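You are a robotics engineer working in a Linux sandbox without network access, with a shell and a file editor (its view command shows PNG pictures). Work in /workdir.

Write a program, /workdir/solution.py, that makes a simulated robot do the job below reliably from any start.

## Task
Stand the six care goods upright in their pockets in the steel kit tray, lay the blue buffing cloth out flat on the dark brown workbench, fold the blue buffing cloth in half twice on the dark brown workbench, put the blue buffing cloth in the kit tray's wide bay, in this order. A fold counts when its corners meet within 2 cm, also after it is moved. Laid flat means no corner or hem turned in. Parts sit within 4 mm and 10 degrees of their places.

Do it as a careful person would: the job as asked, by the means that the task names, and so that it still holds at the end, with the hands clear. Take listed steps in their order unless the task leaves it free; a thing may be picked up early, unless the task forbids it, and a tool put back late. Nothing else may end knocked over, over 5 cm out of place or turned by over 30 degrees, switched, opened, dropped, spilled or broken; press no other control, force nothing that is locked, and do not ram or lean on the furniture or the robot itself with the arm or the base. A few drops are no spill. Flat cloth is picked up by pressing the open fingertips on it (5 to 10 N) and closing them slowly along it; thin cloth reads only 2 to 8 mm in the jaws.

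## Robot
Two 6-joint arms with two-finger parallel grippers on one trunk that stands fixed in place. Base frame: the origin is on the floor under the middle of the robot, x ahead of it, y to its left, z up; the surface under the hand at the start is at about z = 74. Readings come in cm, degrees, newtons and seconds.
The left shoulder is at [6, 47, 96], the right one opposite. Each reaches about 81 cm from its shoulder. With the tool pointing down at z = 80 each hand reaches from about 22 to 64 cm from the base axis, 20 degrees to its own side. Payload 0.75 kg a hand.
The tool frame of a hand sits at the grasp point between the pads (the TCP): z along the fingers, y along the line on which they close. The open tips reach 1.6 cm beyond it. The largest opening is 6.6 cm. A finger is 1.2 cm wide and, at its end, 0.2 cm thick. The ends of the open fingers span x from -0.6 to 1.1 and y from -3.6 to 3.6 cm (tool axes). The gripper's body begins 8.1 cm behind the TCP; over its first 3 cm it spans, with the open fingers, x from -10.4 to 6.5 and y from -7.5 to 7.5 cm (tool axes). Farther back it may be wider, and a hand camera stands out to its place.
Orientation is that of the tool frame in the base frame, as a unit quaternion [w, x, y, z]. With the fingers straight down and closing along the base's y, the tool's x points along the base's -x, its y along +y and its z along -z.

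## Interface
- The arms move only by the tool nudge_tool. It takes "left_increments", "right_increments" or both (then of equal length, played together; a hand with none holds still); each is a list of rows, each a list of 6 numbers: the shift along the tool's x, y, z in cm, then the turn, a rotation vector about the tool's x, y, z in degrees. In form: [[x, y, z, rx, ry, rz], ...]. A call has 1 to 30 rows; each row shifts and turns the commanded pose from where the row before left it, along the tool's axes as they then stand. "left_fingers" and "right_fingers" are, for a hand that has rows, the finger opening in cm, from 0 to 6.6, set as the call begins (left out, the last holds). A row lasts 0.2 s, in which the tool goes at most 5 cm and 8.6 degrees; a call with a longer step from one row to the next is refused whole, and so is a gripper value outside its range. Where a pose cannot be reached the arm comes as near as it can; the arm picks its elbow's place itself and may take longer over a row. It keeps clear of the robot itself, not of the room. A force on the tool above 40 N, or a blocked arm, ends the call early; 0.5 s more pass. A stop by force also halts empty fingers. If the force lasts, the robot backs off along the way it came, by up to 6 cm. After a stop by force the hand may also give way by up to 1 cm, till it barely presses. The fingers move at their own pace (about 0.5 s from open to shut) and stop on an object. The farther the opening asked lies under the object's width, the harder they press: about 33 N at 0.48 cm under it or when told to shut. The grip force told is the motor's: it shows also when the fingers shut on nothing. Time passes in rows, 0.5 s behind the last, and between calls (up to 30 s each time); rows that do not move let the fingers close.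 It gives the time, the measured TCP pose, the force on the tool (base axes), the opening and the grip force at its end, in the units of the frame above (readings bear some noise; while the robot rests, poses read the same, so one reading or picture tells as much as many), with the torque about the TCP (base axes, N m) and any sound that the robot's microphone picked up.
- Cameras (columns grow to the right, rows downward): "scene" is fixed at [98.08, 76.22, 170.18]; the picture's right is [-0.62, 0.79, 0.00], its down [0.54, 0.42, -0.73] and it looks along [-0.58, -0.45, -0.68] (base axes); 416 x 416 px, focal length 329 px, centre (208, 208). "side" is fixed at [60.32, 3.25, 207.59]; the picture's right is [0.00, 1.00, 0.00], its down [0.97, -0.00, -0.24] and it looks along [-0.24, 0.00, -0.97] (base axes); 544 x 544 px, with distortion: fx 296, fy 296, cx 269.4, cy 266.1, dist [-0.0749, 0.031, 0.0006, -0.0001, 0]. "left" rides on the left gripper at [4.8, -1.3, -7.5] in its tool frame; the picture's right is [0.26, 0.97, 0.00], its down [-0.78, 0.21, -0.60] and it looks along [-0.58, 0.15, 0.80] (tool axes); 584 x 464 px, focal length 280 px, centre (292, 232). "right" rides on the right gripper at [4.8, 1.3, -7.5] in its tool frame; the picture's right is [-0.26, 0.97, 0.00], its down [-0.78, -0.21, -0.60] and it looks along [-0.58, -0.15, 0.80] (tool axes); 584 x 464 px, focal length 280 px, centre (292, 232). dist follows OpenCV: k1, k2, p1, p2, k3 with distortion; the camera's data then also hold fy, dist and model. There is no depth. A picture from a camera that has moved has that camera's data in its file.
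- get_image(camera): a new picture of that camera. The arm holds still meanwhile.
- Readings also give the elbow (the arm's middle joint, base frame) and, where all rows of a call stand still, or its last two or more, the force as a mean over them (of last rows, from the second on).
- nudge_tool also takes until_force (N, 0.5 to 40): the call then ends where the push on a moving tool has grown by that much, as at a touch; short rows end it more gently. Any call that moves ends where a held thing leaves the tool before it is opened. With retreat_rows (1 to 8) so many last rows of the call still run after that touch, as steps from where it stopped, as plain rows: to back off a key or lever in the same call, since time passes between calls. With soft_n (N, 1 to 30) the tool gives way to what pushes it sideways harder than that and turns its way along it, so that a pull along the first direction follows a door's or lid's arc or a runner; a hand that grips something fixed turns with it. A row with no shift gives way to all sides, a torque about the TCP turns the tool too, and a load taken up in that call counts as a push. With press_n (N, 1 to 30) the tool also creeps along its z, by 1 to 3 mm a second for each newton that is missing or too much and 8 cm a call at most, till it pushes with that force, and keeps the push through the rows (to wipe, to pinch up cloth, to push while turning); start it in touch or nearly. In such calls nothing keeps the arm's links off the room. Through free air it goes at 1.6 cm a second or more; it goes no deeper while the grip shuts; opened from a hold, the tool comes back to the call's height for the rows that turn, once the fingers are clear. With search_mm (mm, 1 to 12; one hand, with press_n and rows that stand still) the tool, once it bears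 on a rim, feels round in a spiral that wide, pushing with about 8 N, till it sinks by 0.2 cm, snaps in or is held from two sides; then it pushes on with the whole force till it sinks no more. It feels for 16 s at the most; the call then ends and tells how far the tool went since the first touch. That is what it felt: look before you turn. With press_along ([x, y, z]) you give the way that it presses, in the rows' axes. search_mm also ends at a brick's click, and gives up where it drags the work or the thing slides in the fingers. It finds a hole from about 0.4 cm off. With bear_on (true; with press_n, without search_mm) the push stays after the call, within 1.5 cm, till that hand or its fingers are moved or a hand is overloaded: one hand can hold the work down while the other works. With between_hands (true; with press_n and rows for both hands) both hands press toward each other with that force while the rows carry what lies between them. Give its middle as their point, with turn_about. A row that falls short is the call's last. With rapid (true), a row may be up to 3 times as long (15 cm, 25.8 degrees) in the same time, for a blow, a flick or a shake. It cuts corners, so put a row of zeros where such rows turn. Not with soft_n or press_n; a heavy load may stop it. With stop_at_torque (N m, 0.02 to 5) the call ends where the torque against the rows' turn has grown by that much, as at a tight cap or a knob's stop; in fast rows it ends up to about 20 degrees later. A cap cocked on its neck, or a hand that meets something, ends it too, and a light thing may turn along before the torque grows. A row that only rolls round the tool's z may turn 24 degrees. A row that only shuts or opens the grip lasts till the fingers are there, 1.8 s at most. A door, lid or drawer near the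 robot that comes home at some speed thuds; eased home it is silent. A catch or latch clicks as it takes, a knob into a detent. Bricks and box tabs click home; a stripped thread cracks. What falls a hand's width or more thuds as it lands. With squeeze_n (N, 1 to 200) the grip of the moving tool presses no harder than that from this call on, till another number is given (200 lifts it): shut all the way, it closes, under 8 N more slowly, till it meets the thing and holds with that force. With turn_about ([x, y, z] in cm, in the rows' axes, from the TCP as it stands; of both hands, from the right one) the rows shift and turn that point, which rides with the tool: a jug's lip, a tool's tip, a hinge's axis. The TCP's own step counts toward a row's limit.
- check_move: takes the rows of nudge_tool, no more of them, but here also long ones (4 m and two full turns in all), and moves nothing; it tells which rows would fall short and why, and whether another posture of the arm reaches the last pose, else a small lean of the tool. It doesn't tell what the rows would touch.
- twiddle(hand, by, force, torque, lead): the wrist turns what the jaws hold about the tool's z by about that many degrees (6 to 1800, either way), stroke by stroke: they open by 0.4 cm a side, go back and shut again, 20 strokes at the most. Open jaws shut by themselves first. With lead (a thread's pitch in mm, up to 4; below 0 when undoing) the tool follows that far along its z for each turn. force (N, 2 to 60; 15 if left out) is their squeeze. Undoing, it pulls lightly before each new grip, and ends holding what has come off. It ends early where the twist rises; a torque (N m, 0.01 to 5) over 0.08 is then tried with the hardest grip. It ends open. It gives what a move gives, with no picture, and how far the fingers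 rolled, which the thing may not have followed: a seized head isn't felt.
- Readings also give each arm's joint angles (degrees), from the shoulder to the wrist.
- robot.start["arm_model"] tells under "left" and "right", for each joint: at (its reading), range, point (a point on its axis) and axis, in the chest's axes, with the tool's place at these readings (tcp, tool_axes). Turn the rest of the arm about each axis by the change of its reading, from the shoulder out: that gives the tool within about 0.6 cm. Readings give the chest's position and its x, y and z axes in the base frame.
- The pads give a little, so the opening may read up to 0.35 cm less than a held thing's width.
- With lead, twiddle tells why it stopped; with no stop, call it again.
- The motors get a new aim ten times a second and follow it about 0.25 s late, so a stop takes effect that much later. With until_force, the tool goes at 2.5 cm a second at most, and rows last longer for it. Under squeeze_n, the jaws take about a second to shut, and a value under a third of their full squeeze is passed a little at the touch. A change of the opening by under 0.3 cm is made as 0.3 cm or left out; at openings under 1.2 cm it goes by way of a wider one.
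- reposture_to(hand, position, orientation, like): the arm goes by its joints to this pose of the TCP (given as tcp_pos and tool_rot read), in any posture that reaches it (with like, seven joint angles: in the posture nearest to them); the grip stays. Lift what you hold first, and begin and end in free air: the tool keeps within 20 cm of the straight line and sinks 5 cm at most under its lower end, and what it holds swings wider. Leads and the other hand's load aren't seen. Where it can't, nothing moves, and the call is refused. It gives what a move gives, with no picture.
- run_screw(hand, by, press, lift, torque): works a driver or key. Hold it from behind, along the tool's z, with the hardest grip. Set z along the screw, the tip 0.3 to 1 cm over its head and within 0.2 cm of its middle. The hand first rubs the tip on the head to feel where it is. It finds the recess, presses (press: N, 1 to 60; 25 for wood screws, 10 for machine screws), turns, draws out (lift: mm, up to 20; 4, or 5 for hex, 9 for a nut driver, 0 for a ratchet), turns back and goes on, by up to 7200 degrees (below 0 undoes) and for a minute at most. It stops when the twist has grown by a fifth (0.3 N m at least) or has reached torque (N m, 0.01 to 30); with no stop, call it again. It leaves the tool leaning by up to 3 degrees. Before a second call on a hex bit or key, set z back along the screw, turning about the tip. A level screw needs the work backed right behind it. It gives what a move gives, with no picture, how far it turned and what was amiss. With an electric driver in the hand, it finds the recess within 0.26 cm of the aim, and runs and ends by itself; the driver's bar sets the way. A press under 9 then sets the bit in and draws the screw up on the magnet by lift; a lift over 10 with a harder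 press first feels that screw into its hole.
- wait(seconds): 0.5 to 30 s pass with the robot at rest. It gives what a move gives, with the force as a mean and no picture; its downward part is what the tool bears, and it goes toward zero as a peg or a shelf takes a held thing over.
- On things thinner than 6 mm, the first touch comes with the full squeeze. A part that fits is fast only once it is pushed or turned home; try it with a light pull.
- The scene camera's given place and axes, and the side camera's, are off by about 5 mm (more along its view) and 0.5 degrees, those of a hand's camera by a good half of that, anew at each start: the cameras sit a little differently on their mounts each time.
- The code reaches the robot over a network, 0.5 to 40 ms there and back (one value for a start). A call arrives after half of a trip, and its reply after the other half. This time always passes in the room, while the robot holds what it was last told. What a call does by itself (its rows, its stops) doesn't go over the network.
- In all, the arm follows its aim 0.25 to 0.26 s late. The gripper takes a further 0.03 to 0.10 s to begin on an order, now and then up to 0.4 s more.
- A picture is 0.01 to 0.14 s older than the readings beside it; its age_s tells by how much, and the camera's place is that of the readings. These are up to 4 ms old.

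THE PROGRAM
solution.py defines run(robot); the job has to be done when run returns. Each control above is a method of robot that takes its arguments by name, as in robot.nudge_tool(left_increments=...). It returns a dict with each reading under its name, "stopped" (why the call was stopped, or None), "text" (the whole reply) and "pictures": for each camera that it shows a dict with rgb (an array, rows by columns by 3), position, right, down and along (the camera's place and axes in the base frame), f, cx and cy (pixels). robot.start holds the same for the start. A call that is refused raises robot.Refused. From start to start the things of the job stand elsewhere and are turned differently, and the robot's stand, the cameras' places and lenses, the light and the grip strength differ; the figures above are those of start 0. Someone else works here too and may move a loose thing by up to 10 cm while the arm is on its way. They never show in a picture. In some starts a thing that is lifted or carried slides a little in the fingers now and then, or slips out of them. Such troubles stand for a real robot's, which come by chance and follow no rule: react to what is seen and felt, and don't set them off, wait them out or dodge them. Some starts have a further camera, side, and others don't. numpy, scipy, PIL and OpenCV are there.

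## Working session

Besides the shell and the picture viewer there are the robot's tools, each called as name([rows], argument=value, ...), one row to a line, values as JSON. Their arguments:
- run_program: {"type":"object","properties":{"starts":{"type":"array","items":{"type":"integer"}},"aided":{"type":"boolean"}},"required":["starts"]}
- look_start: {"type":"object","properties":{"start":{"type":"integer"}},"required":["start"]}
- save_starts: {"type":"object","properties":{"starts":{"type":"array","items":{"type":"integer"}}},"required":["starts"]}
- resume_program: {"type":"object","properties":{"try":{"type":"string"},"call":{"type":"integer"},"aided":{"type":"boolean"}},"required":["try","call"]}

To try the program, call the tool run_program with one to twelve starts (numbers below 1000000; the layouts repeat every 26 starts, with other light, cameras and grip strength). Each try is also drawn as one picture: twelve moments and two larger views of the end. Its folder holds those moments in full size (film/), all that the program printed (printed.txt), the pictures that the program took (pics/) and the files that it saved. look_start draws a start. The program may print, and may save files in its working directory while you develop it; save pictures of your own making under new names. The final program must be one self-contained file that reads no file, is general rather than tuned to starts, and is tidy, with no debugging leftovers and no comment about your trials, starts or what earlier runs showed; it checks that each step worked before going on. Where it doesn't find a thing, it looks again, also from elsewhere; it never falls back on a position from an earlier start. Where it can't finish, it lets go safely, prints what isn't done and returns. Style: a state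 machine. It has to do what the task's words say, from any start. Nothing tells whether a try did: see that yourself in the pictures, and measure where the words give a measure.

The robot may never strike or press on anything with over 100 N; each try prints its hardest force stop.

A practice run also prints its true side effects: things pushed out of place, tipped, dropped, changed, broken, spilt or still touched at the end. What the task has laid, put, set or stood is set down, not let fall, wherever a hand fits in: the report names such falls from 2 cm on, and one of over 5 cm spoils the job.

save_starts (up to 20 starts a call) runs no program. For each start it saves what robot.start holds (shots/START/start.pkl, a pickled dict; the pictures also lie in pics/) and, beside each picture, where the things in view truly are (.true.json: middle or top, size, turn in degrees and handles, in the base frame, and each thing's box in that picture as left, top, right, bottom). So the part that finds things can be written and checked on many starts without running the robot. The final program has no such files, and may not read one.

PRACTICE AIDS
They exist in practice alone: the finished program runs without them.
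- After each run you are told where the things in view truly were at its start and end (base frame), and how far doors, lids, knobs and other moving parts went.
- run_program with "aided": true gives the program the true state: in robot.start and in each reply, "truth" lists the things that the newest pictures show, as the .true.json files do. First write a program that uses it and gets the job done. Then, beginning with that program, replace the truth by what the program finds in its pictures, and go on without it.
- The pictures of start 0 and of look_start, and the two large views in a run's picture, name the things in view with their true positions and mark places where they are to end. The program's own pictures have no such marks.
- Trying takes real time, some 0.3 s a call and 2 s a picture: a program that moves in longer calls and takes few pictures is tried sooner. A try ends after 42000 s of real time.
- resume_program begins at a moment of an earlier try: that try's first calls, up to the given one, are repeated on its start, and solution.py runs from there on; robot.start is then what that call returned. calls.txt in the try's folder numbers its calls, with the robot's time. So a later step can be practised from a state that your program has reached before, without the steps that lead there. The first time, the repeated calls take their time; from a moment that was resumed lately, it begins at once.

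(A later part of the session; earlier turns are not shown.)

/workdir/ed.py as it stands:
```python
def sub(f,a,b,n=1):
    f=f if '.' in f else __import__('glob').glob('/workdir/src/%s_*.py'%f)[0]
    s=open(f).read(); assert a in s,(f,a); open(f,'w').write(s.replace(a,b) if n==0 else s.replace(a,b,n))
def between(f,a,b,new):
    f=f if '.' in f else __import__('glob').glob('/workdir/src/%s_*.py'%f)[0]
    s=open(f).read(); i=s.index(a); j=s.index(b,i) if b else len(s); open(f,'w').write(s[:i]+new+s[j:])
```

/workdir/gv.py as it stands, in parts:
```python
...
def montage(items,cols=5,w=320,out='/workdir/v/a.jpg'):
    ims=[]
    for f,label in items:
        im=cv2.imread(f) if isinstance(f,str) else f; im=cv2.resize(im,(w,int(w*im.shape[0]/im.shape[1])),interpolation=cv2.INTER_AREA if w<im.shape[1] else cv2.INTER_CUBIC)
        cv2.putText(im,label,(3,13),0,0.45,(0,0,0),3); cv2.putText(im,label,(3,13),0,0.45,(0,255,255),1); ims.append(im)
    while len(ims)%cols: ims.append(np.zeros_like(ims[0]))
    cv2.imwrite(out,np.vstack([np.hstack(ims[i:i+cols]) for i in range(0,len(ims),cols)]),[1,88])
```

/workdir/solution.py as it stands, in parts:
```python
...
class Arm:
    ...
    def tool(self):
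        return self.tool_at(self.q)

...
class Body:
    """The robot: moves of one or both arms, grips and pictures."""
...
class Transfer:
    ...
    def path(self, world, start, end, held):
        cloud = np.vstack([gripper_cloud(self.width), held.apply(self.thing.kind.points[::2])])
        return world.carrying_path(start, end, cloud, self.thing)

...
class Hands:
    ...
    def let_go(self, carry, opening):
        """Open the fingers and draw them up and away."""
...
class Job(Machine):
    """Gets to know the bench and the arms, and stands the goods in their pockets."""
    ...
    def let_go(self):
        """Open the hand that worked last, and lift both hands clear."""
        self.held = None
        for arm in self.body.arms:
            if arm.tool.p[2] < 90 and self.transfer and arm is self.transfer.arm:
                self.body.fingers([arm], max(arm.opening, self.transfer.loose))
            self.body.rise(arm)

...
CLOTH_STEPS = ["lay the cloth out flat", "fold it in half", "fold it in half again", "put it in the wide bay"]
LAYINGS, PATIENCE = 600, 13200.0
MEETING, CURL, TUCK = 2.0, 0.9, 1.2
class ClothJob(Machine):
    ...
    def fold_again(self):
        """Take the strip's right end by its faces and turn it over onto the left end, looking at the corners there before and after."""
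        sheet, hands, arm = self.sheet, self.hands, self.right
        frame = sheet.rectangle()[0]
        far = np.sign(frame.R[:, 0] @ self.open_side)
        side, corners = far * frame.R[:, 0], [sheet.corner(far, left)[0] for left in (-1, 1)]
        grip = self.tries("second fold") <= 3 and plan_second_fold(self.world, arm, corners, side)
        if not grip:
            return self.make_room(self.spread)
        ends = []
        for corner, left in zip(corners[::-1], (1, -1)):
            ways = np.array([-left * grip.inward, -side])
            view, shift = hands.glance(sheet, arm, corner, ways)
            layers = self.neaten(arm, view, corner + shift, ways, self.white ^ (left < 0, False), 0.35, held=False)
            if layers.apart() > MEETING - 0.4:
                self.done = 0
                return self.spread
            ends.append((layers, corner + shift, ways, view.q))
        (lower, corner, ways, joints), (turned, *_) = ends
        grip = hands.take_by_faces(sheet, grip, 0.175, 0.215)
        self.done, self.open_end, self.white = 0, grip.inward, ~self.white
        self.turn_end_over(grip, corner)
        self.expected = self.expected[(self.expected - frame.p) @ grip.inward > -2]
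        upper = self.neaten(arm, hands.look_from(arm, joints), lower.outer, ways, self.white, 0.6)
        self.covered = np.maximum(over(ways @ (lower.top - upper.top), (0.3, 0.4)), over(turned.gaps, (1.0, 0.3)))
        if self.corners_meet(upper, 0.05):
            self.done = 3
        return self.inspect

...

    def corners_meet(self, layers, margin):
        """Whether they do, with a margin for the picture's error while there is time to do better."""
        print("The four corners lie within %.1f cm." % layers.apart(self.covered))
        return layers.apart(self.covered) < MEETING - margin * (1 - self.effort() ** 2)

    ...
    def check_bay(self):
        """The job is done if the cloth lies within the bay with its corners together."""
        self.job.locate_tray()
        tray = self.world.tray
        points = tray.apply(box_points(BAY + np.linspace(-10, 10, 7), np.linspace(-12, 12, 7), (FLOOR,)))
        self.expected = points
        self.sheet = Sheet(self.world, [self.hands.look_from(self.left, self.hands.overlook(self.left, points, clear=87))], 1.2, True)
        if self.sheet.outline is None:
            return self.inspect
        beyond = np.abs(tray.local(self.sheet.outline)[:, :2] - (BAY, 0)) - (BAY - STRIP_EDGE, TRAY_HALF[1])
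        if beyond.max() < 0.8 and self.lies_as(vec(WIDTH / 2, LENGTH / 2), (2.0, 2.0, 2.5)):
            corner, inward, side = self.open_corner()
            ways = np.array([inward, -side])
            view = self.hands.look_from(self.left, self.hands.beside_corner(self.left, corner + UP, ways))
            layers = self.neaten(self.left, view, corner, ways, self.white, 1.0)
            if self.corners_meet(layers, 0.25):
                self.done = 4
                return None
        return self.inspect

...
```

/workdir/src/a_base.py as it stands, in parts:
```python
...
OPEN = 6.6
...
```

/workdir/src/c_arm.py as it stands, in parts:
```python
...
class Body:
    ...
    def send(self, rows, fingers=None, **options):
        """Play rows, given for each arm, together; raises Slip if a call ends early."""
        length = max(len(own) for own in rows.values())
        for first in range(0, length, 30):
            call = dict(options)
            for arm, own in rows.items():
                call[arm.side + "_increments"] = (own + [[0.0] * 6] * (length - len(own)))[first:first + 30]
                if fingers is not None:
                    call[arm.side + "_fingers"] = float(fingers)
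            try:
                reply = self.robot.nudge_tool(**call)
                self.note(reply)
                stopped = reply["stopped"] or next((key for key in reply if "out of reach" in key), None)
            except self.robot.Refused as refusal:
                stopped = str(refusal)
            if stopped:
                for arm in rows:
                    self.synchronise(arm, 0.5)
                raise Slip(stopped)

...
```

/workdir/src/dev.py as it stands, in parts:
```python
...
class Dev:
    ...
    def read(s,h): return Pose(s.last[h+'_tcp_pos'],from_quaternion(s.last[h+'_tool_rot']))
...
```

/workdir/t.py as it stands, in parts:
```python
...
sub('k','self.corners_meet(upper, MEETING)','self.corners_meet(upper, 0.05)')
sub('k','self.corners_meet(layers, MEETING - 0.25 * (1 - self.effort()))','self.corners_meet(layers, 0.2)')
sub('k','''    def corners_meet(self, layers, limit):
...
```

```bash
cd /workdir && python3 - <<'E'
from ed import *
sub('c','call[arm.side + "_fingers"] = float(fingers)','call[arm.side + "_fingers"] = float(np.clip(fingers, 0, OPEN))')
E
grep -n "OPEN *=\|OPEN,.*=" src/a_base.py src/c_arm.py | head -3; sed -n 234,253p src/c_arm.py; sed -n 440,468p src/j_job.py; grep -n "class Layers" -A16 src/g_sheet.py; sed -n 420,470p src/h_hold.py
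python3 - <<'E'
from gv import *
a='/workdir/runs/221_start1014/pics/'; b='/workdir/runs/221_start1010/pics/'
montage([(a+'677_left.png','1014 677'),(a+'689_left.png','1014 689'),(a+'695_left.png','1014 695'),(b+'870_left.png','1010 870'),(b+'873_left.png','1010 873'),(b+'890_left.png','1010 890')],3,584)
E
grep -c . runs/221_start1014/calls.txt; for s in 1007 1013 1015; do echo $s $(grep -c "s  fold_once" runs/221_start$s/printed.txt) $(grep -c "s  fold_again" runs/221_start$s/printed.txt) $(grep -c "s  stow" runs/221_start$s/printed.txt) $(grep -c "s  groom" runs/221_start$s/printed.txt) $(grep "four corners" runs/221_start$s/printed.txt | awk '{print $6}' | tr '\n' ' '); done
```

```text
src/a_base.py:30:OPEN = 6.6
    def send(self, rows, fingers=None, **options):
        """Play rows, given for each arm, together; raises Slip if a call ends early."""
        length = max(len(own) for own in rows.values())
        for first in range(0, length, 30):
            call = dict(options)
            for arm, own in rows.items():
                call[arm.side + "_increments"] = (own + [[0.0] * 6] * (length - len(own)))[first:first + 30]
                if fingers is not None:
                    call[arm.side + "_fingers"] = float(np.clip(fingers, 0, OPEN))
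            try:
                reply = self.robot.nudge_tool(**call)
                self.note(reply)
                stopped = reply["stopped"] or next((key for key in reply if "out of reach" in key), None)
            except self.robot.Refused as refusal:
                stopped = str(refusal)
            if stopped:
                for arm in rows:
                    self.synchronise(arm, 0.5)
                raise Slip(stopped)

        P('SLIDE', tray.p, heading(tray.R[:, 0]), distance)
        if abs(distance) < 1.5 or not self.attempt("slide the tray", 8):
            return None
        wall = np.abs(left @ tray.R[:, :2]) @ TRAY_HALF
        way, end = np.sign(distance) * left, abs(distance)
        above, *poses = (reaching(arm, tray.p + wall * left + along * way + (FLOOR + height) * UP, pointing_down(heading(-left)))
                         for along, height in ((-3, 11), (-3, 1), (end - 0.7, 1), (end - 2.5, 1), (end - 2.5, 11)))
        body.travel(arm, arm.joints_for(above, np.zeros(6)), 85, OPEN)
        body.move(arm, poses, 0.9, free=False)
        return self.slide_tray

    # when a step fails

    def recover(self, state):
        going_on = self.attempt("trouble", 30)
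        if self.transfer and state != self.approach:
            self.troubled.add(self.transfer.thing.kind)
        if self.holds():
            return self.put_aside if going_on and state != self.put_aside else self.let_down
        return self.back_off if going_on else None

    def let_go(self):
        """Open the hand that worked last, and lift both hands clear."""
        self.held = None
        for arm in self.body.arms:
            if arm.tool.p[2] < 90 and self.transfer and arm is self.transfer.arm:
                self.body.fingers([arm], max(arm.opening, self.transfer.loose))
            self.body.rise(arm)

88:class Layers(collections.namedtuple("Layers", "outer top gaps flap bend short")):
89-    """What shows at a folded cloth's open corner: where its outermost hems meet, its top corner, their gaps along each hem, and its flaws."""
90-
91-    def apart(self, covered=0.0):
92-        """How far apart the corners lie at most, if the top layer hides others that lie so far within it."""
93-        return np.inf if self.flap else max(norm(over(self.gaps, 0) + covered) + 4 * over(self.bend, STRAIGHT), self.short)
94-
95-
96-class Sheet:
97-    """The cloth as views show it at some height above the bench, each place taken from the view that shows it best."""
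98-
99-    def __init__(self, world, views=(), height=0.2, on_steel=False):
100-        self.bench, self.height, self.on_steel = world.surface(), height, on_steel
101-        self.likeness, self.pale, self.sharpness = np.zeros((3, *BENCH_CHART.shape), np.float32)
102-        self.mask, self.weave = np.zeros(BENCH_CHART.shape, np.uint8), np.zeros(BENCH_CHART.shape, complex)
103-        self.share, self.outline, self.depth = 0.0, None, None
104-        for view in views:
        body.settle([arm], 0.2)
        CLOTH('arch', grip)
        body.move(arm, [grip.lower_tip(-1.4, -0.8)], 0.4, free=False)
        floor = grip.tip_of(arm.tool)[1]
        P('  touch', grip.tip_of(arm.tool), arm.force)
        body.move(arm, [grip.lower_tip(-1.2, floor - 0.25), grip.lower_tip(grip.depth - 1.1, floor - 0.25)], 0.5, free=False)
        P('  slid', grip.tip_of(arm.tool), arm.force)
        lag = np.clip(grip.depth - 1.1 - grip.tip_of(arm.tool)[0], 0, 1.2)
        body.move(arm, [grip.lower_tip(grip.depth - 1.1 + lag, floor - 0.1), grip.lower_tip(grip.depth, floor + 0.6)], 0.5, free=False)
        P('  in', grip.tip_of(arm.tool))

    def shut_on(self, grip, least, plenty):
        """Lie over, slide in, shut the fingers and raise the end.

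        It is let go again if it is thinner than `least`, or if it is thinner than `plenty` and a layer is seen to stay behind."""
        body, arm = self.body, grip.arm
        body.move(arm, grip.lying_over(), 2.5, grip.GAPE)
        self.slide_under(grip)
        body.follow({arm: arm.line([grip.shut()], 1.0, 3)}, 0.0, free=False)
        CLOTH('shut %.2f' % arm.opening, grip)
        held = arm.opening
        if least < held < 2.0:
            body.move(arm, grip.raising(), 2.0, free=False)
            if held > plenty or not grip.left_behind(body.look(arm)):
                CLOTH('raised %.2f' % arm.opening, grip, False)
                self.taken_at[arm], self.pinches[arm] = grip.shut(), None
                return
            CLOTH('raised %.2f' % arm.opening, grip, False)
            body.move(arm, grip.raising()[-2::-1] + [grip.shut()], 1.5, free=False)
        body.follow({arm: arm.line([grip.lower_tip(grip.depth - 0.5, 0.6)], 1.0, 3)}, grip.GAPE, free=False)
        raise Trouble("the fingers, at %.2f cm, do not hold all the layers" % held)

    def take_by_faces(self, sheet, grip, least, plenty=np.inf):
        """Take a folded cloth's end, each hand after a look of its own, or else leave it smooth. Returns the grip as it then is."""
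        body, arm, stroker = self.body, grip.arm, grip.stroker
        own, patch = None, grip.corner + CORNER_PATCH @ np.array([grip.inward, -grip.side])
        if stroker is not arm:
            body.park(stroker)
            own = self.look_for(sheet, arm, self.overlook(arm, patch, clear=82), grip.corner, 6.0)[1]
        body.park(body.other(stroker))
        stroked = grip.shifted(self.sight(sheet, grip.stroke, grip.corner))
        self.arch(stroked)
        grip = stroked if own is None else grip.shifted(own)
        try:
            if own is not None:
                body.park(stroker)
                body.travel(arm, arm.joints_for(grip.lying_over()[0].shifted(5 * UP), np.zeros(6)), 86)
            self.shut_on(grip, least, plenty)
        except Trouble:
            if arm.tool.p[2] < BENCH + 6:
                body.move(arm, [grip.lower_tip(-2.2, 1.4), grip.lying_over()[0]], 1.0, grip.GAPE, free=False)
653
1007 4 1 1 26 1.3 3.7
1013 8 5 2 27 1.6 1.8 inf 5.8 0.7 2.8
1015 3 2 1 16 1.1 0.9
```

View /workdir/v/a.jpg

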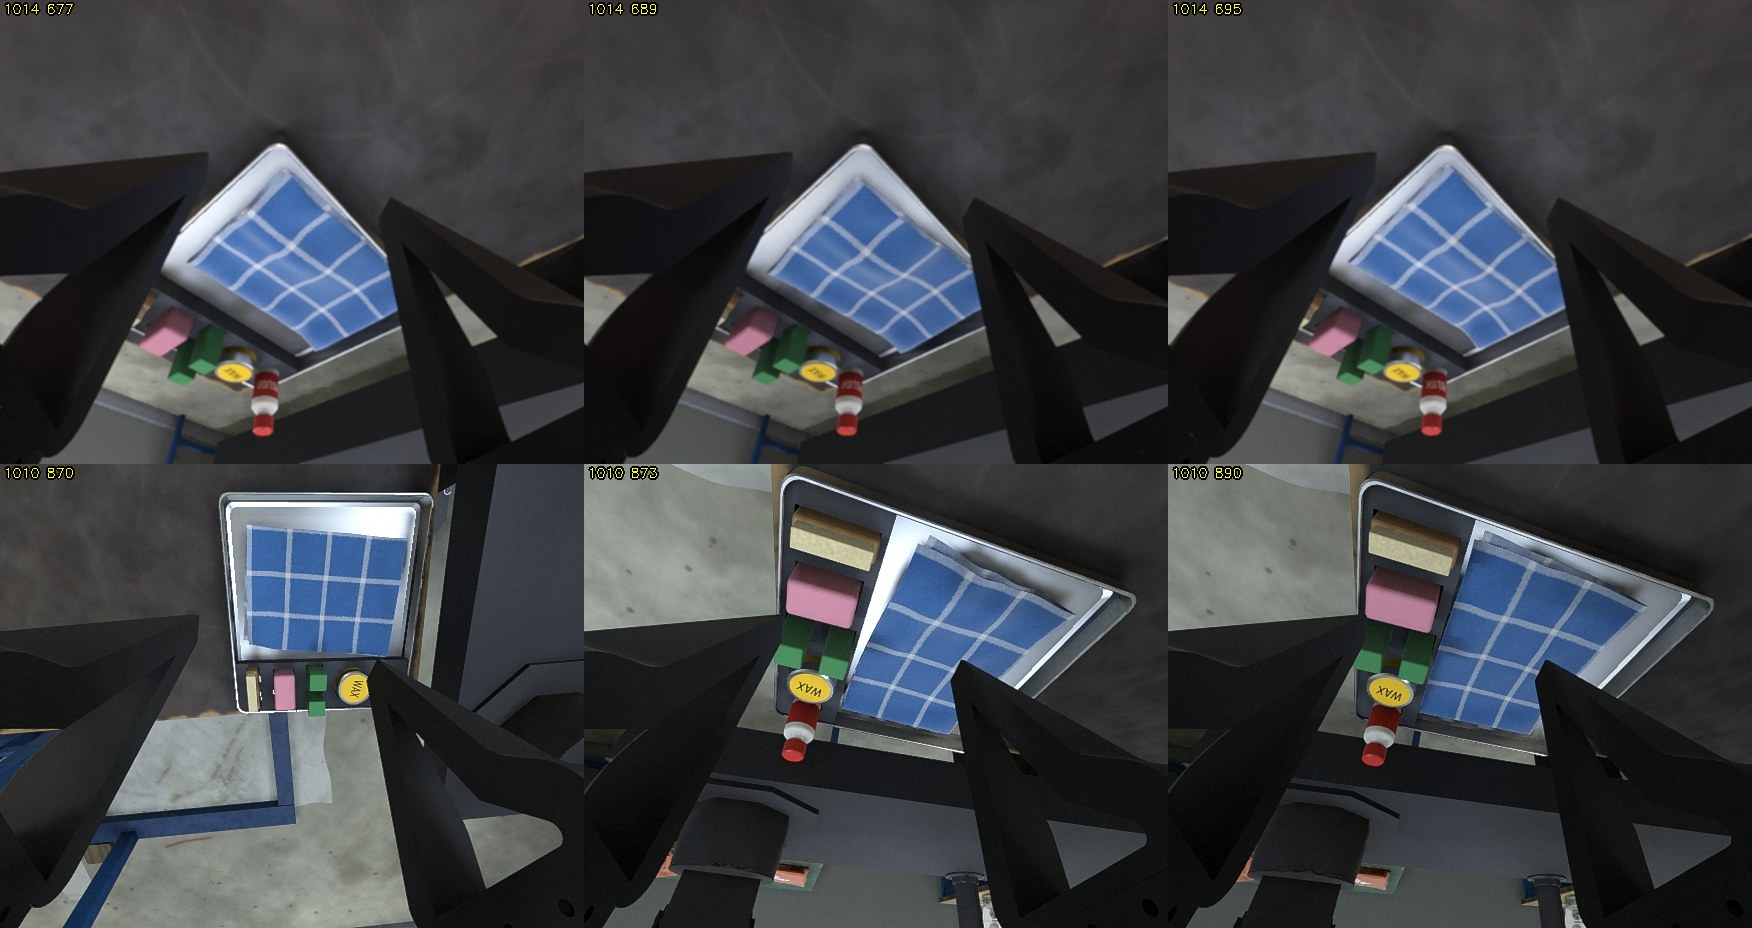

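```bash
cd /workdir && f=$(grep -l FINAL runs/21[89]_*/printed.txt | head -1); grep -n "FINAL" -B3 -A9 $f | head -16 | cut -c1-220; python3 - <<'E' | cut -c1-230 | head -60
import glob,re
for f in sorted(glob.glob('/workdir/runs/2[01]*_*/printed.txt')):
    if int(f.split('/')[3][:3])<205: continue
    cur=None
    for l in open(f):
        if re.match(r'\s*\d+ s  stow',l) and cur is None: cur=[last]
        m=re.search(r'four corners lie within (\S+)',l)
        if m:
            last='m'+m.group(1)
            if cur is not None: cur.append(last)
        if cur is None: continue
        m=re.search(r'fingers, at (\S+)',l)
        if m: cur.append('FAIL'+m.group(1))
        elif l.startswith('Trouble'): cur.append('T')
        if re.match(r'\s*\d+ s  (drag|check_bay)',l): cur.append(l.split()[-1])
        m=re.search(r'(?:spread|apart|meet)\D{0,3}(\d+\.\d+)',l)
        if m: cur.append(m.group(1))
        if re.match(r'\s*\d+ s  (pull|flatten|tidy_up)',l): print(f.split('/')[3],' '.join(cur)); cur=None
E
```

```text
(no output)
```

```bash
cd /workdir && ls runs/219_*/ | head -14 | tr '\n' ' '; f=$(grep -l "stow" runs/219_*/*.txt | head -1); echo $f; grep -n "stow\|FINAL\|four corners\|do not hold\|check_bay" $f | head -14 | cut -c1-220; head -30 tl.py | cut -c1-220
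```

```text
runs/219_start341/: calls.txt ck_1168.pkz ck_1419.pkz ck_288.pkz ck_40.pkz ck_793.pkz ck_911.pkz film film.png log.pkl out.txt pics printed.txt runs/219_start346/out.txt
542:[761 1331s] VERDICT stow
543:[761 1331s] KEPT stow
544:[761 1331s] STATE stow 2474
558:[788 1382s] STATE check_bay 2604
560:[792 1387s] TRUE FINAL x [-7.  -7.5 -4.4 -6.7] y [10.5  9.8  9.9 10.3] z [0.2 0.6 0.1 0.1] top 77.1 max 3.0
880:[1214 2163s] END 0 ['stand the brush in its pocket', 'stand the block in its pocket', 'stand the jar in its pocket', 'stand the bar in its pocket', 'stand the bar in its pocket', 'stand the bottle in its pocket'] {'l
# tl.py RUN: compact timeline
import sys,glob,re
for d in sorted(glob.glob('runs/%s*'%sys.argv[1])):
    out=[]
    for l in open(d+'/out.txt',errors='ignore'):
        m=re.match(r'\[(\d+) (\d+)s\] +(.*)',l)
        if not m: continue
        n,t=m[1],m[3]
        if t.startswith('TRUE decide open'): w=t.split(); out.append('(%s)'%w[3][1:] if w[3]<'1' else '(1)')
        elif t.startswith('plan '): out.append('%s@%s'%(t.split()[-1],n))
        elif t.startswith('PULL'): out.append('pull@'+n)
        elif t.startswith('KEPT chart_bench'): out.append('CLOTH@'+n)
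        elif t.startswith('PLAN'): out.append(t.split()[1]+t.split()[2][0].upper())
        elif t.startswith('corner'): out.append(t.split()[-1][:3])
        elif t.startswith('TRUE groomed'): out.append('[flat %s]'%t.split()[3])
        elif t.startswith('FOLD1'): out.append('\n   F1@'+n+' way'+t.split()[-3])
        elif t.startswith('LAYERS'): out.append('%s %s%s/%s'%(t.split()[1],t.split(']')[1].split()[0],'F'*('FLAP' in t),t.split('max')[-1].split()[0] if 'max' in t else ''))
        elif t.startswith('shut'): out.append('shut'+t.split()[1])
        elif t.startswith(('RAKE','SLIDE')): out.append(t.split()[0]+'@'+n+(' '+t.split()[-1][:4])*(t[0]=='S'))
        elif t.startswith('NEAT'): out.append(t)
        elif t.startswith(('TRUE free','TRUE FINAL')): out.append('[true %s]'%t.split()[-1])
        elif t.startswith('STOW'): out.append('STOW@'+n)
        elif t.startswith('DRAG'): out.append('DRAG@'+n)
        elif t.startswith('BAY'): out.append(re.sub(' +',' ',t))
        elif t.startswith(('TROUBLE','STOPPED','REFUSED')): out.append('{%s:%s}'%(n,t[8:70]))
        elif t.startswith(('END','real','TIME')): out.append(t[:50])
        if t.startswith('TRUE decide open') and 0.45<float(t.split()[3])<0.6 and 'F1' in ''.join(out[-2:]): out.append('g'+'/'.join(t.split('gaps')[1].strip(' [').split()[:2]))
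    print('==',d[5:],' '.join(out))
```

```bash
cd /workdir && python3 - <<'E' | cut -c1-170 | head -70
import glob,re
for f in sorted(glob.glob('/workdir/runs/*_*/out.txt')):
    if int(f.split('/')[3].split('_')[0])<195: continue
    cur=None; last=''
    for l in open(f,errors='ignore'):
        m=re.match(r'\[(\d+) (\d+)s\] +(.*)',l)
        if not m: continue
        t=m[3]
        if t.startswith('LAYERS'):
            last='%s%s/%s'%(t.split(']')[1].split()[0],'F'*('FLAP' in t),t.split('max')[-1].split()[0] if 'max' in t else '')
            if cur is not None: cur.append(last)
        if t.startswith('STATE stow') and cur is None: cur=[last,'|']
        if cur is None: continue
        if t.startswith('shut'): cur.append('shut'+t.split()[1])
        elif t.startswith('TRUE shut'): cur.append('shut'+t.split()[2])
        elif t.startswith('TROUBLE'): cur.append('FAIL' if 'layers' in t else 'T')
        elif t.startswith('DRAG'): cur.append('drag')
        elif t.startswith('TRUE FINAL'): cur.append('[%s]'%t.split()[-1])
        if re.match(r'STATE (pull|flatten|tidy_up)|END',t): print(f.split('/')[3].replace('start',''),' '.join(cur)); cur=None
E
```

```text
218_321 1.9/2.4 | shut0.36 FAIL shut0.36 [1.7] 0.9/1.7 0.9/1.8
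218_324 1.9/2.3 | shut0.34 FAIL shut0.42 [2.5] 1.6/2.5 1.8/2.3
219_346 0.9/2.3 | shut0.43 [3.0] 0.6/3.0 0.9/2.9
219_347 1.5/1.6 | shut0.38 [8.4] 2.2/8.4 1.6F/9.1 4.9/8.3
219_350 1.6/1.4 | shut0.32 FAIL shut0.41 [1.0] 1.4/1.0 1.2/0.9
219_350 1.3/1.2 | shut0.41 [9.2] 1.4F/9.2 1.3/9.2
219_356 1.8/1.5 | shut0.40 [1.9] 2.8F/1.9 2.1/1.2
219_359 1.8/1.5 | shut0.43 [1.7] 2.0/1.7 1.4/1.6
```

```bash
cd /workdir && python3 - <<'E'
from ed import *
sub('k','self.corners_meet(upper, 0.05)','self.corners_meet(upper)')
sub('k','self.corners_meet(layers, 0.25)','self.corners_meet(layers)')
sub('k','def corners_meet(self, layers, margin):','def corners_meet(self, layers):')
sub('k','MEETING - margin * (1','MEETING - 0.25 * (1')
sub('k','600, 13200.0','600, 37500.0')
E
python3 strip.py bak/solution_final.py && grep -n "robot\.\w*(" bak/solution_final.py | cut -c1-160; diff bak/solution_221.py bak/solution_final.py | grep '^>' ; cp bak/solution_final.py solution.py; cat >> solution.py <<'E'


class _Cut(BaseException):
    pass


_run = run


def run(robot):
    import os
    end = float(open("/workdir/limit.txt").read()) if os.path.exists("/workdir/limit.txt") else time.time() + 1380
    began, send = time.monotonic(), Body.send

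    def limited(self, *args, **options):
        if time.time() > end or time.monotonic() - began > 1380:
            raise _Cut()
        return send(self, *args, **options)
    Body.send = limited
    try:
        _run(robot)
    except _Cut:
        print("Test cut short.")
E
python3 -c "import solution; print(solution.Body.send, solution.PATIENCE)"; echo $(( $(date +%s) + 1400 )) > limit.txt
```

```text
3794 lines; longest 158 ; over 140: 26
613:                self.note(self.robot.reposture_to(hand=arm.side, position=pose.p.tolist(),
633:                reply = self.robot.nudge_tool(**call)
726:        self.note(self.robot.wait(seconds=seconds))
729:        view = View(self.robot.get_image(camera=camera)["pictures"][camera])
>                     call[arm.side + "_fingers"] = float(np.clip(fingers, 0, OPEN))
> LAYINGS, PATIENCE = 600, 37500.0
>         if self.corners_meet(upper):
>     def corners_meet(self, layers):
>         return layers.apart(self.covered) < MEETING - 0.25 * (1 - self.effort() ** 2)
>             if self.corners_meet(layers):
<function Body.send at 0x7f0e88525760> 37500.0
```

run_program(starts=[1009,1012,1016,1017,1018], aided=true)

```text
start 1009: the program ran to its end; ended at 1058 s after 669 calls; force stops 0; side effects: ck cloth is still touched; picture: runs/222_start1009/film.png
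truly, at the start (base frame, cm): steel kit tray middle [37.5, 46.2, 75.4], turned -92.0 degrees; polish bottle middle [61.9, 47.3, 78.4], turned 8.0 degrees; wax jar middle [65.0, 13.9, 76.0], turned 49.0 degrees; buffing bar middle [65.7, 57.1, 77.1], turned -88.0 degrees; buffing bar middle [61.3, 34.3, 77.1], turned -149.0 degrees; scouring block middle [72.9, 28.0, 76.3], turned -80.0 degrees; hand brush middle [68.6, 50.0, 76.5], turned 94.0 degrees; blue buffing cloth middle [40.8, 15.5, 76.4], its own corners [[42.1, 9.4, 74.2], [51.6, 9.8, 74.1], [44.1, 9.0, 76.1], [31.8, 23.6, 74.1]], 18% lying open; dark brown workbench top [60.0, -10.5, 74.0], turned -90.0 degrees; kit tray's wide bay top [37.4, 42.7, 74.4], turned -92.0 degrees
truly, at the end (base frame, cm): steel kit tray middle [37.4, 46.5, 75.4], turned -91.0 degrees; polish bottle middle [28.0, 56.2, 78.8], turned 23.0 degrees; wax jar middle [33.6, 56.3, 76.4], turned 56.0 degrees; buffing bar middle [38.9, 58.0, 77.5], turned -1.0 degrees; buffing bar middle [38.8, 54.2, 77.5], turned 180.0 degrees; scouring block middle [43.1, 56.0, 76.7], turned -91.0 degrees; hand brush middle [47.4, 55.9, 76.9], turned 89.0 degrees; blue buffing cloth middle [51.8, -21.6, 85.7], its own corners [[55.4, -40.6, 80.1], [53.8, -41.2, 78.6], [51.5, -2.4, 78.7], [51.5, -3.1, 82.0]], 12% lying open; dark brown workbench top [60.0, -10.5, 74.0], turned -90.0 degrees; kit tray's wide bay top [37.4, 43.0, 74.4], turned -91.0 degrees; polishing cloth middle [59.3, -48.2, 74.1], its own corners [[50.4, -41.0, 74.2], [52.1, -56.7, 74.1], [67.8, -55.2, 74.1], [66.1, -39.6, 74.1]], 100% lying open; washer middle [70.4, -28.3, 76.0], turned -90.0 degrees; spray bottle middle [73.5, -55.0, 87.5], turned 110.0 degrees; sleeve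 nut middle [72.2, -25.3, 76.4], turned -23.0 degrees; washer middle [73.5, -27.2, 76.0], turned -177.0 degrees; sleeve nut middle [73.3, -25.9, 76.5], turned 159.0 degrees
    0 s  wake
    2 s  find_tray
   10 s  calibrate_left
   48 s  survey
   64 s  calibrate_right
  101 s  choose
  101 s  approach
  105 s  grip
  112 s  carry
  117 s  seat
  127 s  release
  134 s  choose
  134 s  approach
  137 s  grip
  144 s  carry
  149 s  seat
  159 s  release
  168 s  choose
  168 s  approach
  171 s  grip
  181 s  carry
  187 s  seat
  196 s  release
  203 s  choose
  203 s  approach
  206 s  grip
  216 s  carry
  218 s  set_down
  222 s  release
  227 s  choose
  227 s  approach
  231 s  grip
  239 s  carry
  241 s  seat
  252 s  release
  261 s  choose
  261 s  approach
  265 s  grip
  276 s  carry
  282 s  set_down
  286 s  release
  290 s  choose
  290 s  approach
  292 s  grip
  300 s  carry
  309 s  seat
  317 s  release
  326 s  choose
  326 s  approach
  330 s  grip
  338 s  carry
  342 s  set_down
  347 s  release
  351 s  choose
  351 s  approach
  353 s  grip
  364 s  carry
  368 s  seat
  376 s  release
  384 s  choose
  384 s  slide_tray
  384 s  make_way
  384 s  slide_tray
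  384 s  chart_bench
  433 s  decide
  433 s  flatten
  433 s  spread
  433 s  pull
  472 s  inspect
  482 s  decide
  482 s  flatten
  482 s  spread
  526 s  inspect
  542 s  decide
  542 s  flatten
  542 s  spread
  542 s  pull
  584 s  inspect
  596 s  decide
  596 s  flatten
  596 s  spread
  645 s  inspect
  667 s  decide
  667 s  flatten
  667 s  spread
  712 s  inspect
  740 s  decide
  740 s  flatten
  740 s  groom
  830 s  inspect
  856 s  decide
  856 s  flatten
  856 s  spread
  907 s  inspect
  931 s  decide
  931 s  flatten
  931 s  groom
  991 s  inspect
 1014 s  decide
 1014 s  fold_once
Test cut short.

start 1012: the program ran to its end; ended at 1004 s after 653 calls; force stops 0; side effects: ck cloth is still touched; picture: runs/222_start1012/film.png
truly, at the start (base frame, cm): steel kit tray middle [32.7, 21.2, 75.4], turned 94.0 degrees; polish bottle middle [65.9, 4.4, 78.4], turned 145.0 degrees; wax jar middle [55.1, 22.5, 76.0], turned 0.0 degrees; buffing bar middle [65.5, 19.4, 77.1], turned -86.0 degrees; buffing bar middle [50.4, 12.0, 77.1], turned 24.0 degrees; scouring block middle [61.9, -16.1, 76.3], turned 90.0 degrees; hand brush middle [52.9, -13.1, 76.5], turned -100.0 degrees; blue buffing cloth middle [40.1, -21.0, 76.4], its own corners [[41.5, -27.6, 74.2], [52.3, -26.6, 74.1], [43.6, -25.3, 79.9], [31.8, -11.6, 74.1]], 20% lying open; dark brown workbench top [50.0, -40.5, 74.0], turned -90.0 degrees; kit tray's wide bay top [32.4, 24.6, 74.4], turned 94.0 degrees
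truly, at the end (base frame, cm): steel kit tray middle [32.8, 21.1, 75.4], turned 95.0 degrees; polish bottle middle [43.1, 12.3, 78.8], turned 154.0 degrees; wax jar middle [37.6, 11.8, 76.4], turned -18.0 degrees; buffing bar middle [32.2, 13.2, 77.5], turned -85.0 degrees; buffing bar middle [32.5, 9.4, 77.5], turned 5.0 degrees; scouring block middle [28.0, 11.0, 76.7], turned 94.0 degrees; hand brush middle [23.9, 10.8, 76.9], turned -86.0 degrees; blue buffing cloth middle [29.3, -20.8, 92.1], its own corners [[39.0, -30.0, 102.3], [35.8, -36.6, 81.8], [22.3, -3.5, 78.8], [26.5, -8.6, 101.5]], 21% lying open; dark brown workbench top [50.0, -40.5, 74.0], turned -90.0 degrees; kit tray's wide bay top [32.5, 24.6, 74.4], turned 95.0 degrees; washer middle [60.8, -44.7, 76.0], turned -90.0 degrees; washer middle [63.0, -46.3, 76.8], turned -90.0 degrees; wide washer middle [62.2, -49.5, 76.6], turned -88.0 degrees; wide washer middle [65.7, -43.0, 76.0], turned 131.0 degrees; washer middle [61.1, -52.3, 76.0], turned -90.0 degrees; washer middle [66.0, -46.2, 76.0], turned 164.0 degrees
    0 s  wake
    2 s  find_tray
    7 s  calibrate_left
   43 s  survey
   62 s  calibrate_right
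   98 s  choose
   98 s  approach
  103 s  grip
  110 s  carry
  113 s  seat
  121 s  release
  128 s  choose
  128 s  approach
  131 s  grip
  139 s  carry
  143 s  seat
  153 s  release
  160 s  choose
  160 s  approach
  163 s  grip
  172 s  carry
  175 s  set_down
  178 s  release
  182 s  choose
  182 s  approach
  186 s  grip
  192 s  carry
  197 s  seat
  207 s  release
  215 s  choose
  215 s  approach
  218 s  grip
  228 s  carry
  233 s  set_down
  236 s  release
  240 s  choose
  240 s  approach
  244 s  grip
  251 s  carry
  255 s  seat
  264 s  release
  271 s  choose
  271 s  approach
  282 s  grip
  292 s  carry
  297 s  set_down
  299 s  release
  303 s  choose
  303 s  approach
  316 s  grip
  324 s  carry
  327 s  seat
  347 s  release
  355 s  choose
  355 s  approach
  364 s  choose
  364 s  approach
  366 s  grip
  373 s  carry
  380 s  set_down
  382 s  release
  386 s  choose
  386 s  approach
  398 s  grip
  405 s  carry
  410 s  seat
  433 s  release
  443 s  choose
  443 s  slide_tray
  443 s  make_way
  443 s  slide_tray
  443 s  chart_bench
  472 s  decide
  472 s  flatten
  472 s  spread
  472 s  pull
  513 s  inspect
  523 s  decide
  523 s  flatten
  523 s  spread
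  574 s  inspect
  592 s  decide
  592 s  flatten
  592 s  spread
  638 s  inspect
  658 s  decide
  658 s  flatten
  658 s  groom
  727 s  inspect
  750 s  decide
  750 s  flatten
  750 s  turn_over
  793 s  inspect
  810 s  decide
  810 s  flatten
  810 s  spread
  852 s  inspect
  870 s  decide
  870 s  flatten
  870 s  turn_over
  870 s  spread
  870 s  pull
  904 s  inspect
  911 s  decide
  911 s  flatten
  911 s  spread
  960 s  inspect
  976 s  decide
  976 s  flatten
  976 s  spread
Test cut short.

start 1016: the program ran to its end; ended at 1075 s after 758 calls; force stops 0; side effects: ck cloth is still touched; picture: runs/222_start1016/film.png
truly, at the start (base frame, cm): steel kit tray middle [40.0, 24.1, 75.4], turned -180.0 degrees; polish bottle middle [71.1, 12.5, 78.4], turned -151.0 degrees; wax jar middle [75.2, 35.9, 76.0], turned -40.0 degrees; buffing bar middle [67.0, 24.5, 77.1], turned 143.0 degrees; buffing bar middle [61.1, 27.5, 77.1], turned -17.0 degrees; scouring block middle [60.8, 7.5, 76.3], turned -93.0 degrees; hand brush middle [58.5, -5.5, 76.5], turned -159.0 degrees; blue buffing cloth middle [42.4, -8.3, 76.0], its own corners [[46.5, -11.4, 74.1], [56.0, -8.6, 74.1], [51.6, -9.6, 78.4], [27.9, -11.2, 74.2]], 23% lying open; dark brown workbench top [60.0, -30.5, 74.0], turned -90.0 degrees; kit tray's wide bay top [36.5, 24.1, 74.4], turned -180.0 degrees
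truly, at the end (base frame, cm): steel kit tray middle [40.0, 23.8, 75.4], turned 180.0 degrees; polish bottle middle [49.6, 33.2, 78.8], turned 95.0 degrees; wax jar middle [49.7, 27.9, 76.4], turned -8.0 degrees; buffing bar middle [51.4, 22.6, 77.5], turned 180.0 degrees; buffing bar middle [47.7, 22.5, 77.5], turned 0.0 degrees; scouring block middle [49.7, 18.4, 76.7], turned 179.0 degrees; hand brush middle [49.6, 14.0, 76.9], turned 179.0 degrees; blue buffing cloth middle [40.9, -16.8, 74.4], its own corners [[33.4, -8.1, 74.0], [32.6, -8.4, 74.1], [32.4, -8.0, 74.2], [32.7, -9.4, 74.3]], 26% lying open; dark brown workbench top [60.0, -30.5, 74.0], turned -90.0 degrees; kit tray's wide bay top [36.5, 23.8, 74.4], turned 180.0 degrees; washer middle [70.8, -34.7, 76.0], turned -90.0 degrees
    0 s  wake
    2 s  find_tray
    8 s  calibrate_left
   36 s  survey
   51 s  calibrate_right
   87 s  choose
   87 s  approach
   92 s  grip
  104 s  carry
  107 s  seat
  116 s  release
  124 s  choose
  124 s  approach
  126 s  grip
  133 s  carry
  136 s  seat
Trouble: the bar does not go into its pocket
  156 s  put_aside
  157 s  carry
  162 s  set_down
  166 s  release
  169 s  choose
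  169 s  approach
  173 s  choose
  173 s  approach
  177 s  grip
  184 s  carry
  194 s  set_down
  196 s  release
  200 s  choose
  200 s  approach
  204 s  grip
  211 s  carry
  216 s  seat
  226 s  release
  233 s  choose
  233 s  approach
  235 s  grip
  243 s  carry
  248 s  set_down
  251 s  release
  255 s  choose
  255 s  approach
  256 s  grip
  263 s  carry
  267 s  seat
  276 s  release
  283 s  choose
  283 s  approach
  286 s  grip
  295 s  carry
  298 s  set_down
  302 s  release
  306 s  choose
  306 s  approach
  309 s  grip
  315 s  carry
  319 s  seat
  326 s  release
  335 s  choose
  335 s  approach
  338 s  grip
  347 s  carry
  354 s  set_down
  356 s  release
  360 s  choose
  360 s  approach
  364 s  grip
  370 s  carry
  376 s  seat
  385 s  release
  392 s  choose
  392 s  approach
  402 s  grip
  410 s  carry
  416 s  set_down
  418 s  release
  422 s  choose
  422 s  approach
  435 s  grip
  442 s  carry
  446 s  seat
Trouble: the brush does not go into its pocket
  494 s  put_aside
  494 s  carry
  498 s  set_down
  501 s  release
  505 s  choose
  505 s  approach
  506 s  grip
  513 s  carry
  517 s  seat
  526 s  release
  534 s  choose
  534 s  slide_tray
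  534 s  make_way
  534 s  slide_tray
  534 s  chart_bench
  561 s  decide
  561 s  flatten
  561 s  spread
  561 s  pull
  601 s  inspect
  610 s  decide
  610 s  flatten
  610 s  spread
  654 s  inspect
  668 s  decide
  668 s  flatten
  668 s  spread
  712 s  inspect
  729 s  decide
  729 s  flatten
  729 s  turn_over
  777 s  inspect
  788 s  decide
  788 s  flatten
  788 s  spread
  838 s  inspect
  852 s  decide
  852 s  flatten
  852 s  groom
  926 s  inspect
  940 s  decide
  940 s  fold_once
  987 s  inspect
 1001 s  decide
 1001 s  fold_again
The four corners lie within 2.2 cm.
 1066 s  inspect
 1069 s  decide
 1069 s  pull
Test cut short.

start 1017: the program ran to its end; ended at 975 s after 606 calls; force stops 0; side effects: none; picture: runs/222_start1017/film.png
truly, at the start (base frame, cm): steel kit tray middle [41.6, 50.3, 75.4], turned 177.0 degrees; polish bottle middle [72.2, 30.2, 78.4], turned -132.0 degrees; wax jar middle [66.9, 23.3, 76.0], turned -173.0 degrees; buffing bar middle [62.7, 61.3, 77.1], turned 64.0 degrees; buffing bar middle [54.7, 25.8, 77.1], turned 13.0 degrees; scouring block middle [67.2, 43.8, 76.3], turned -131.0 degrees; hand brush middle [61.5, 32.6, 76.5], turned -6.0 degrees; blue buffing cloth middle [41.3, 8.2, 76.2], its own corners [[43.1, 2.6, 74.2], [51.8, 2.3, 74.1], [44.2, 1.3, 76.5], [34.8, 19.5, 75.3]], 21% lying open; dark brown workbench top [60.0, -10.5, 74.0], turned -90.0 degrees; kit tray's wide bay top [38.1, 50.5, 74.4], turned 177.0 degrees
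truly, at the end (base frame, cm): steel kit tray middle [41.8, 50.4, 75.4], turned 177.0 degrees; polish bottle middle [51.7, 59.3, 78.8], turned -123.0 degrees; wax jar middle [51.6, 54.0, 76.4], turned 177.0 degrees; buffing bar middle [53.1, 48.6, 77.5], turned 87.0 degrees; buffing bar middle [49.3, 48.7, 77.5], turned -2.0 degrees; scouring block middle [51.1, 44.4, 76.7], turned 177.0 degrees; hand brush middle [50.9, 40.3, 76.9], turned -2.0 degrees; blue buffing cloth middle [38.4, 50.0, 74.8], its own corners [[43.7, 60.9, 74.8], [43.3, 60.4, 75.0], [43.5, 59.3, 74.5], [44.2, 60.0, 74.7]], 26% lying open; dark brown workbench top [60.0, -10.5, 74.0], turned -90.0 degrees; kit tray's wide bay top [38.3, 50.5, 74.4], turned 177.0 degrees
truly, parts that move: spray bottle trigger turns from 0 (shut) to 20 (open) degrees: -0 at the start, -0 to -0 on the way, -0 at the end
    0 s  wake
    2 s  find_tray
   10 s  calibrate_left
   44 s  survey
   59 s  calibrate_right
   95 s  choose
   95 s  approach
  100 s  grip
  107 s  carry
  113 s  seat
  120 s  release
  128 s  choose
  128 s  approach
  130 s  grip
  138 s  carry
  142 s  seat
  150 s  release
  158 s  choose
  158 s  approach
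  160 s  grip
  167 s  carry
  170 s  seat
  200 s  release
  208 s  choose
  208 s  approach
  211 s  grip
  217 s  carry
  222 s  seat
  232 s  release
  241 s  choose
  241 s  approach
  243 s  grip
  250 s  carry
  253 s  seat
  263 s  release
  270 s  choose
  270 s  approach
  273 s  grip
  281 s  carry
  286 s  set_down
  289 s  release
  293 s  choose
  293 s  approach
  296 s  grip
  303 s  carry
  308 s  seat
  318 s  release
  326 s  choose
  326 s  slide_tray
  326 s  make_way
  326 s  slide_tray
  326 s  chart_bench
  385 s  decide
  385 s  flatten
  385 s  spread
  385 s  pull
  423 s  inspect
  434 s  decide
  434 s  flatten
  434 s  spread
  480 s  inspect
  503 s  decide
  503 s  flatten
  503 s  spread
  548 s  inspect
  565 s  decide
  565 s  flatten
  565 s  spread
  609 s  inspect
  625 s  decide
  625 s  flatten
  625 s  groom
  693 s  inspect
  710 s  decide
  710 s  fold_once
  766 s  inspect
  779 s  decide
  779 s  fold_again
The four corners lie within 1.7 cm.
  858 s  inspect
  863 s  decide
  863 s  stow
  912 s  check_bay
The four corners lie within 1.5 cm.
  952 s  tidy_up
  952 s  survey
  968 s  choose
  968 s  slide_tray
  968 s  withdraw
The job is done.

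start 1018: the program ran to its end; ended at 949 s after 649 calls; force stops 0; side effects: ck cloth is still touched; picture: runs/222_start1018/film.png
truly, at the start (base frame, cm): steel kit tray middle [36.5, 26.9, 75.4], turned 171.0 degrees; polish bottle middle [72.1, 38.9, 78.4], turned 49.0 degrees; wax jar middle [57.9, -3.3, 76.0], turned -121.0 degrees; buffing bar middle [63.3, 8.3, 77.1], turned 146.0 degrees; buffing bar middle [64.4, 23.3, 77.1], turned -13.0 degrees; scouring block middle [63.7, 30.5, 76.3], turned -6.0 degrees; hand brush middle [45.3, -1.0, 76.5], turned -90.0 degrees; blue buffing cloth middle [38.3, -13.0, 76.7], its own corners [[39.1, -19.2, 74.2], [46.4, -22.2, 75.9], [42.6, -19.2, 79.4], [29.1, -5.1, 74.1]], 18% lying open; dark brown workbench top [55.0, -35.5, 74.0], turned -90.0 degrees; kit tray's wide bay top [33.1, 27.4, 74.4], turned 171.0 degrees; washer middle [65.8, -39.7, 76.0], turned -90.0 degrees; sleeve nut middle [69.6, -36.7, 76.4], turned -83.0 degrees; washer middle [68.0, -41.3, 76.8], turned -90.0 degrees
truly, at the end (base frame, cm): steel kit tray middle [37.4, 26.7, 75.4], turned 171.0 degrees; polish bottle middle [48.2, 34.7, 78.8], turned 73.0 degrees; wax jar middle [47.6, 29.2, 76.4], turned -141.0 degrees; buffing bar middle [48.6, 23.8, 77.5], turned 171.0 degrees; buffing bar middle [44.9, 24.3, 77.5], turned -100.0 degrees; scouring block middle [45.9, 19.8, 76.7], turned -10.0 degrees; hand brush middle [45.3, 15.7, 76.9], turned -9.0 degrees; blue buffing cloth middle [36.2, -16.0, 76.0], its own corners [[40.5, -7.4, 82.1], [39.8, -8.8, 82.0], [39.8, -7.7, 81.4], [40.6, -7.6, 81.1]], 22% lying open; dark brown workbench top [55.0, -35.5, 74.0], turned -90.0 degrees; kit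 tray's wide bay top [33.9, 27.3, 74.4], turned 171.0 degrees; washer middle [65.8, -39.7, 76.0], turned -90.0 degrees; sleeve nut middle [69.6, -36.7, 76.4], turned -83.0 degrees; polishing cloth middle [54.3, -73.2, 74.1], its own corners [[45.4, -66.0, 74.2], [47.1, -81.7, 74.1], [62.8, -80.2, 74.1], [61.1, -64.6, 74.1]], 100% lying open; wide washer middle [70.7, -38.0, 76.0], turned 131.0 degrees; washer middle [68.0, -41.3, 76.8], turned -90.0 degrees
    0 s  wake
    2 s  find_tray
    7 s  calibrate_left
   42 s  survey
   55 s  calibrate_right
   91 s  choose
   91 s  approach
   95 s  grip
  104 s  carry
  108 s  seat
  117 s  release
  124 s  choose
  124 s  approach
  127 s  grip
  136 s  carry
  139 s  seat
  148 s  release
  156 s  choose
  156 s  approach
  158 s  grip
  166 s  carry
  170 s  seat
  201 s  release
  210 s  choose
  210 s  approach
  213 s  grip
  223 s  carry
  232 s  set_down
  235 s  release
  240 s  choose
  240 s  approach
  243 s  grip
  253 s  carry
  259 s  seat
  268 s  release
  276 s  choose
  276 s  approach
  279 s  grip
  285 s  carry
  290 s  set_down
  294 s  release
  298 s  choose
  298 s  approach
  299 s  grip
  307 s  carry
  311 s  seat
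  331 s  release
  338 s  choose
  338 s  approach
  348 s  grip
  357 s  carry
  362 s  set_down
  364 s  release
  367 s  choose
  367 s  approach
  381 s  grip
  390 s  carry
  394 s  seat
  402 s  release
  410 s  choose
  410 s  slide_tray
  410 s  make_way
  410 s  slide_tray
  410 s  chart_bench
  431 s  decide
  431 s  flatten
  431 s  spread
  431 s  pull
Trouble: the cloth does not lie as it was seen
  436 s  back_off
  438 s  inspect
  442 s  decide
  442 s  flatten
  442 s  spread
  442 s  pull
  474 s  inspect
  480 s  decide
  480 s  flatten
  480 s  spread
  527 s  inspect
  539 s  decide
  539 s  flatten
  539 s  spread
  539 s  pull
  573 s  inspect
  580 s  decide
  580 s  flatten
  580 s  spread
  637 s  inspect
  652 s  decide
  652 s  flatten
  652 s  spread
  696 s  inspect
  710 s  decide
  710 s  flatten
  710 s  groom
  768 s  inspect
  783 s  decide
  783 s  fold_once
  823 s  inspect
  835 s  decide
  835 s  fold_again
The four corners lie within 1.0 cm.
  913 s  inspect
  918 s  decide
  918 s  stow
Test cut short.
```

```bash
cd /workdir && awk '$2>=101 && $2<=107' runs/221_start1012/calls.txt | cut -c1-110 | head -12; cp bak/solution_final.py solution.py; cat >> solution.py <<'E'


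class _Cut(BaseException):
    pass


def run(robot):
    end = float(open("/workdir/limit.txt").read())
    began, send = time.monotonic(), Body.send

    def limited(self, *args, **options):
        if time.time() > end or time.monotonic() - began > 400:
            raise _Cut()
        return send(self, *args, **options)
    Body.send = limited
    job = Job(robot)
    arm = min(job.body.arms, key=lambda arm: arm.tool.p[2])
    print("opening", arm.side, arm.opening, arm.tool.p)
    job.transfer = type("T", (), dict(arm=arm, loose=5.5))
    job.let_go()
    print("let go", arm.opening, arm.tool.p)
    job.transfer = None
    try:
        job.run(job.wake)
    except _Cut:
        print("Test cut short.")
E
echo $(( $(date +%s) + 480 )) > limit.txt
```

```text
43 102.6 s nudge_tool
44 102.6 s get_image
45 103.6 s nudge_tool
46 104.7 s nudge_tool
47 104.7 s get_image
48 105.5 s nudge_tool
49 106.2 s reposture_to
50 107.0 s nudge_tool
```

resume_program(try="221_start1012", call=48)

```text
start 1012: the program crashed; ended at 105 s after 0 calls; force stops 0; side effects: none; picture: runs/223_start1012/film.png
truly, at the start (base frame, cm): steel kit tray middle [32.7, 21.2, 75.4], turned 94.0 degrees; polish bottle middle [65.9, 4.4, 78.4], turned 145.0 degrees; wax jar middle [55.1, 22.5, 76.0], turned 0.0 degrees; buffing bar middle [65.5, 19.4, 77.1], turned -86.0 degrees; buffing bar middle [50.4, 12.0, 77.1], turned 24.0 degrees; scouring block middle [61.9, -16.1, 76.3], turned 90.0 degrees; hand brush middle [52.9, -13.1, 76.5], turned -100.0 degrees; blue buffing cloth middle [40.1, -21.0, 76.4], its own corners [[41.5, -27.6, 74.2], [52.3, -26.6, 74.1], [43.6, -25.3, 79.9], [31.8, -11.6, 74.1]], 20% lying open; dark brown workbench top [50.0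, -40.5, 74.0], turned -90.0 degrees; kit tray's wide bay top [32.4, 24.6, 74.4], turned 94.0 degrees
truly, at the end (base frame, cm): steel kit tray middle [32.7, 21.2, 75.4], turned 94.0 degrees; polish bottle middle [65.9, 4.4, 78.4], turned 145.0 degrees; wax jar middle [50.5, 20.2, 76.0], turned -1.0 degrees; buffing bar middle [65.5, 19.4, 77.1], turned -86.0 degrees; buffing bar middle [50.4, 12.0, 77.1], turned 24.0 degrees; scouring block middle [61.9, -16.1, 76.3], turned 90.0 degrees; hand brush middle [52.9, -13.1, 76.5], turned -100.0 degrees; blue buffing cloth middle [40.1, -21.0, 76.4], its own corners [[41.5, -27.6, 74.2], [52.3, -26.6, 74.1], [43.6, -25.3, 79.9], [31.8, -11.6, 74.1]], 20% lying open; dark brown workbench top [50.0, -40.5, 74.0], turned -90.0 degrees; kit tray's wide bay top [32.4, 24.6, 74.4], turned 94.0 degrees; washer middle [87.0, 14.0, 100.2], turned -90.0 degrees; sleeve nut middle [86.6, 14.0, 101.1], turned -90.0 degrees; polishing cloth middle [49.3, -78.2, 74.1], its own corners [[40.4, -71.0, 74.2], [42.1, -86.7, 74.1], [57.8, -85.2, 74.1], [56.1, -69.6, 74.1]], 100% lying open; studded drum middle [92.0, 3.5, 88.1], turned -57.0 degrees
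Traceback (most recent call last):
  File "solution.py", line 3809, in run
    job = Job(robot)
  File "solution.py", line 2909, in __init__
    super().__init__(Body(robot))
                     ~~~~^^^^^^^
  File "solution.py", line 590, in __init__
    self.left, self.right = Arm("left", robot.start), Arm("right", robot.start)
                            ~~~^^^^^^^^^^^^^^^^^^^^^
  File "solution.py", line 447, in __init__
    self.given_mount = self.read.inverse() @ View(start["pictures"][side]).pose
                                                  ~~~~~~~~~~~~~~~~~^^^^^^
KeyError: 'left'
```

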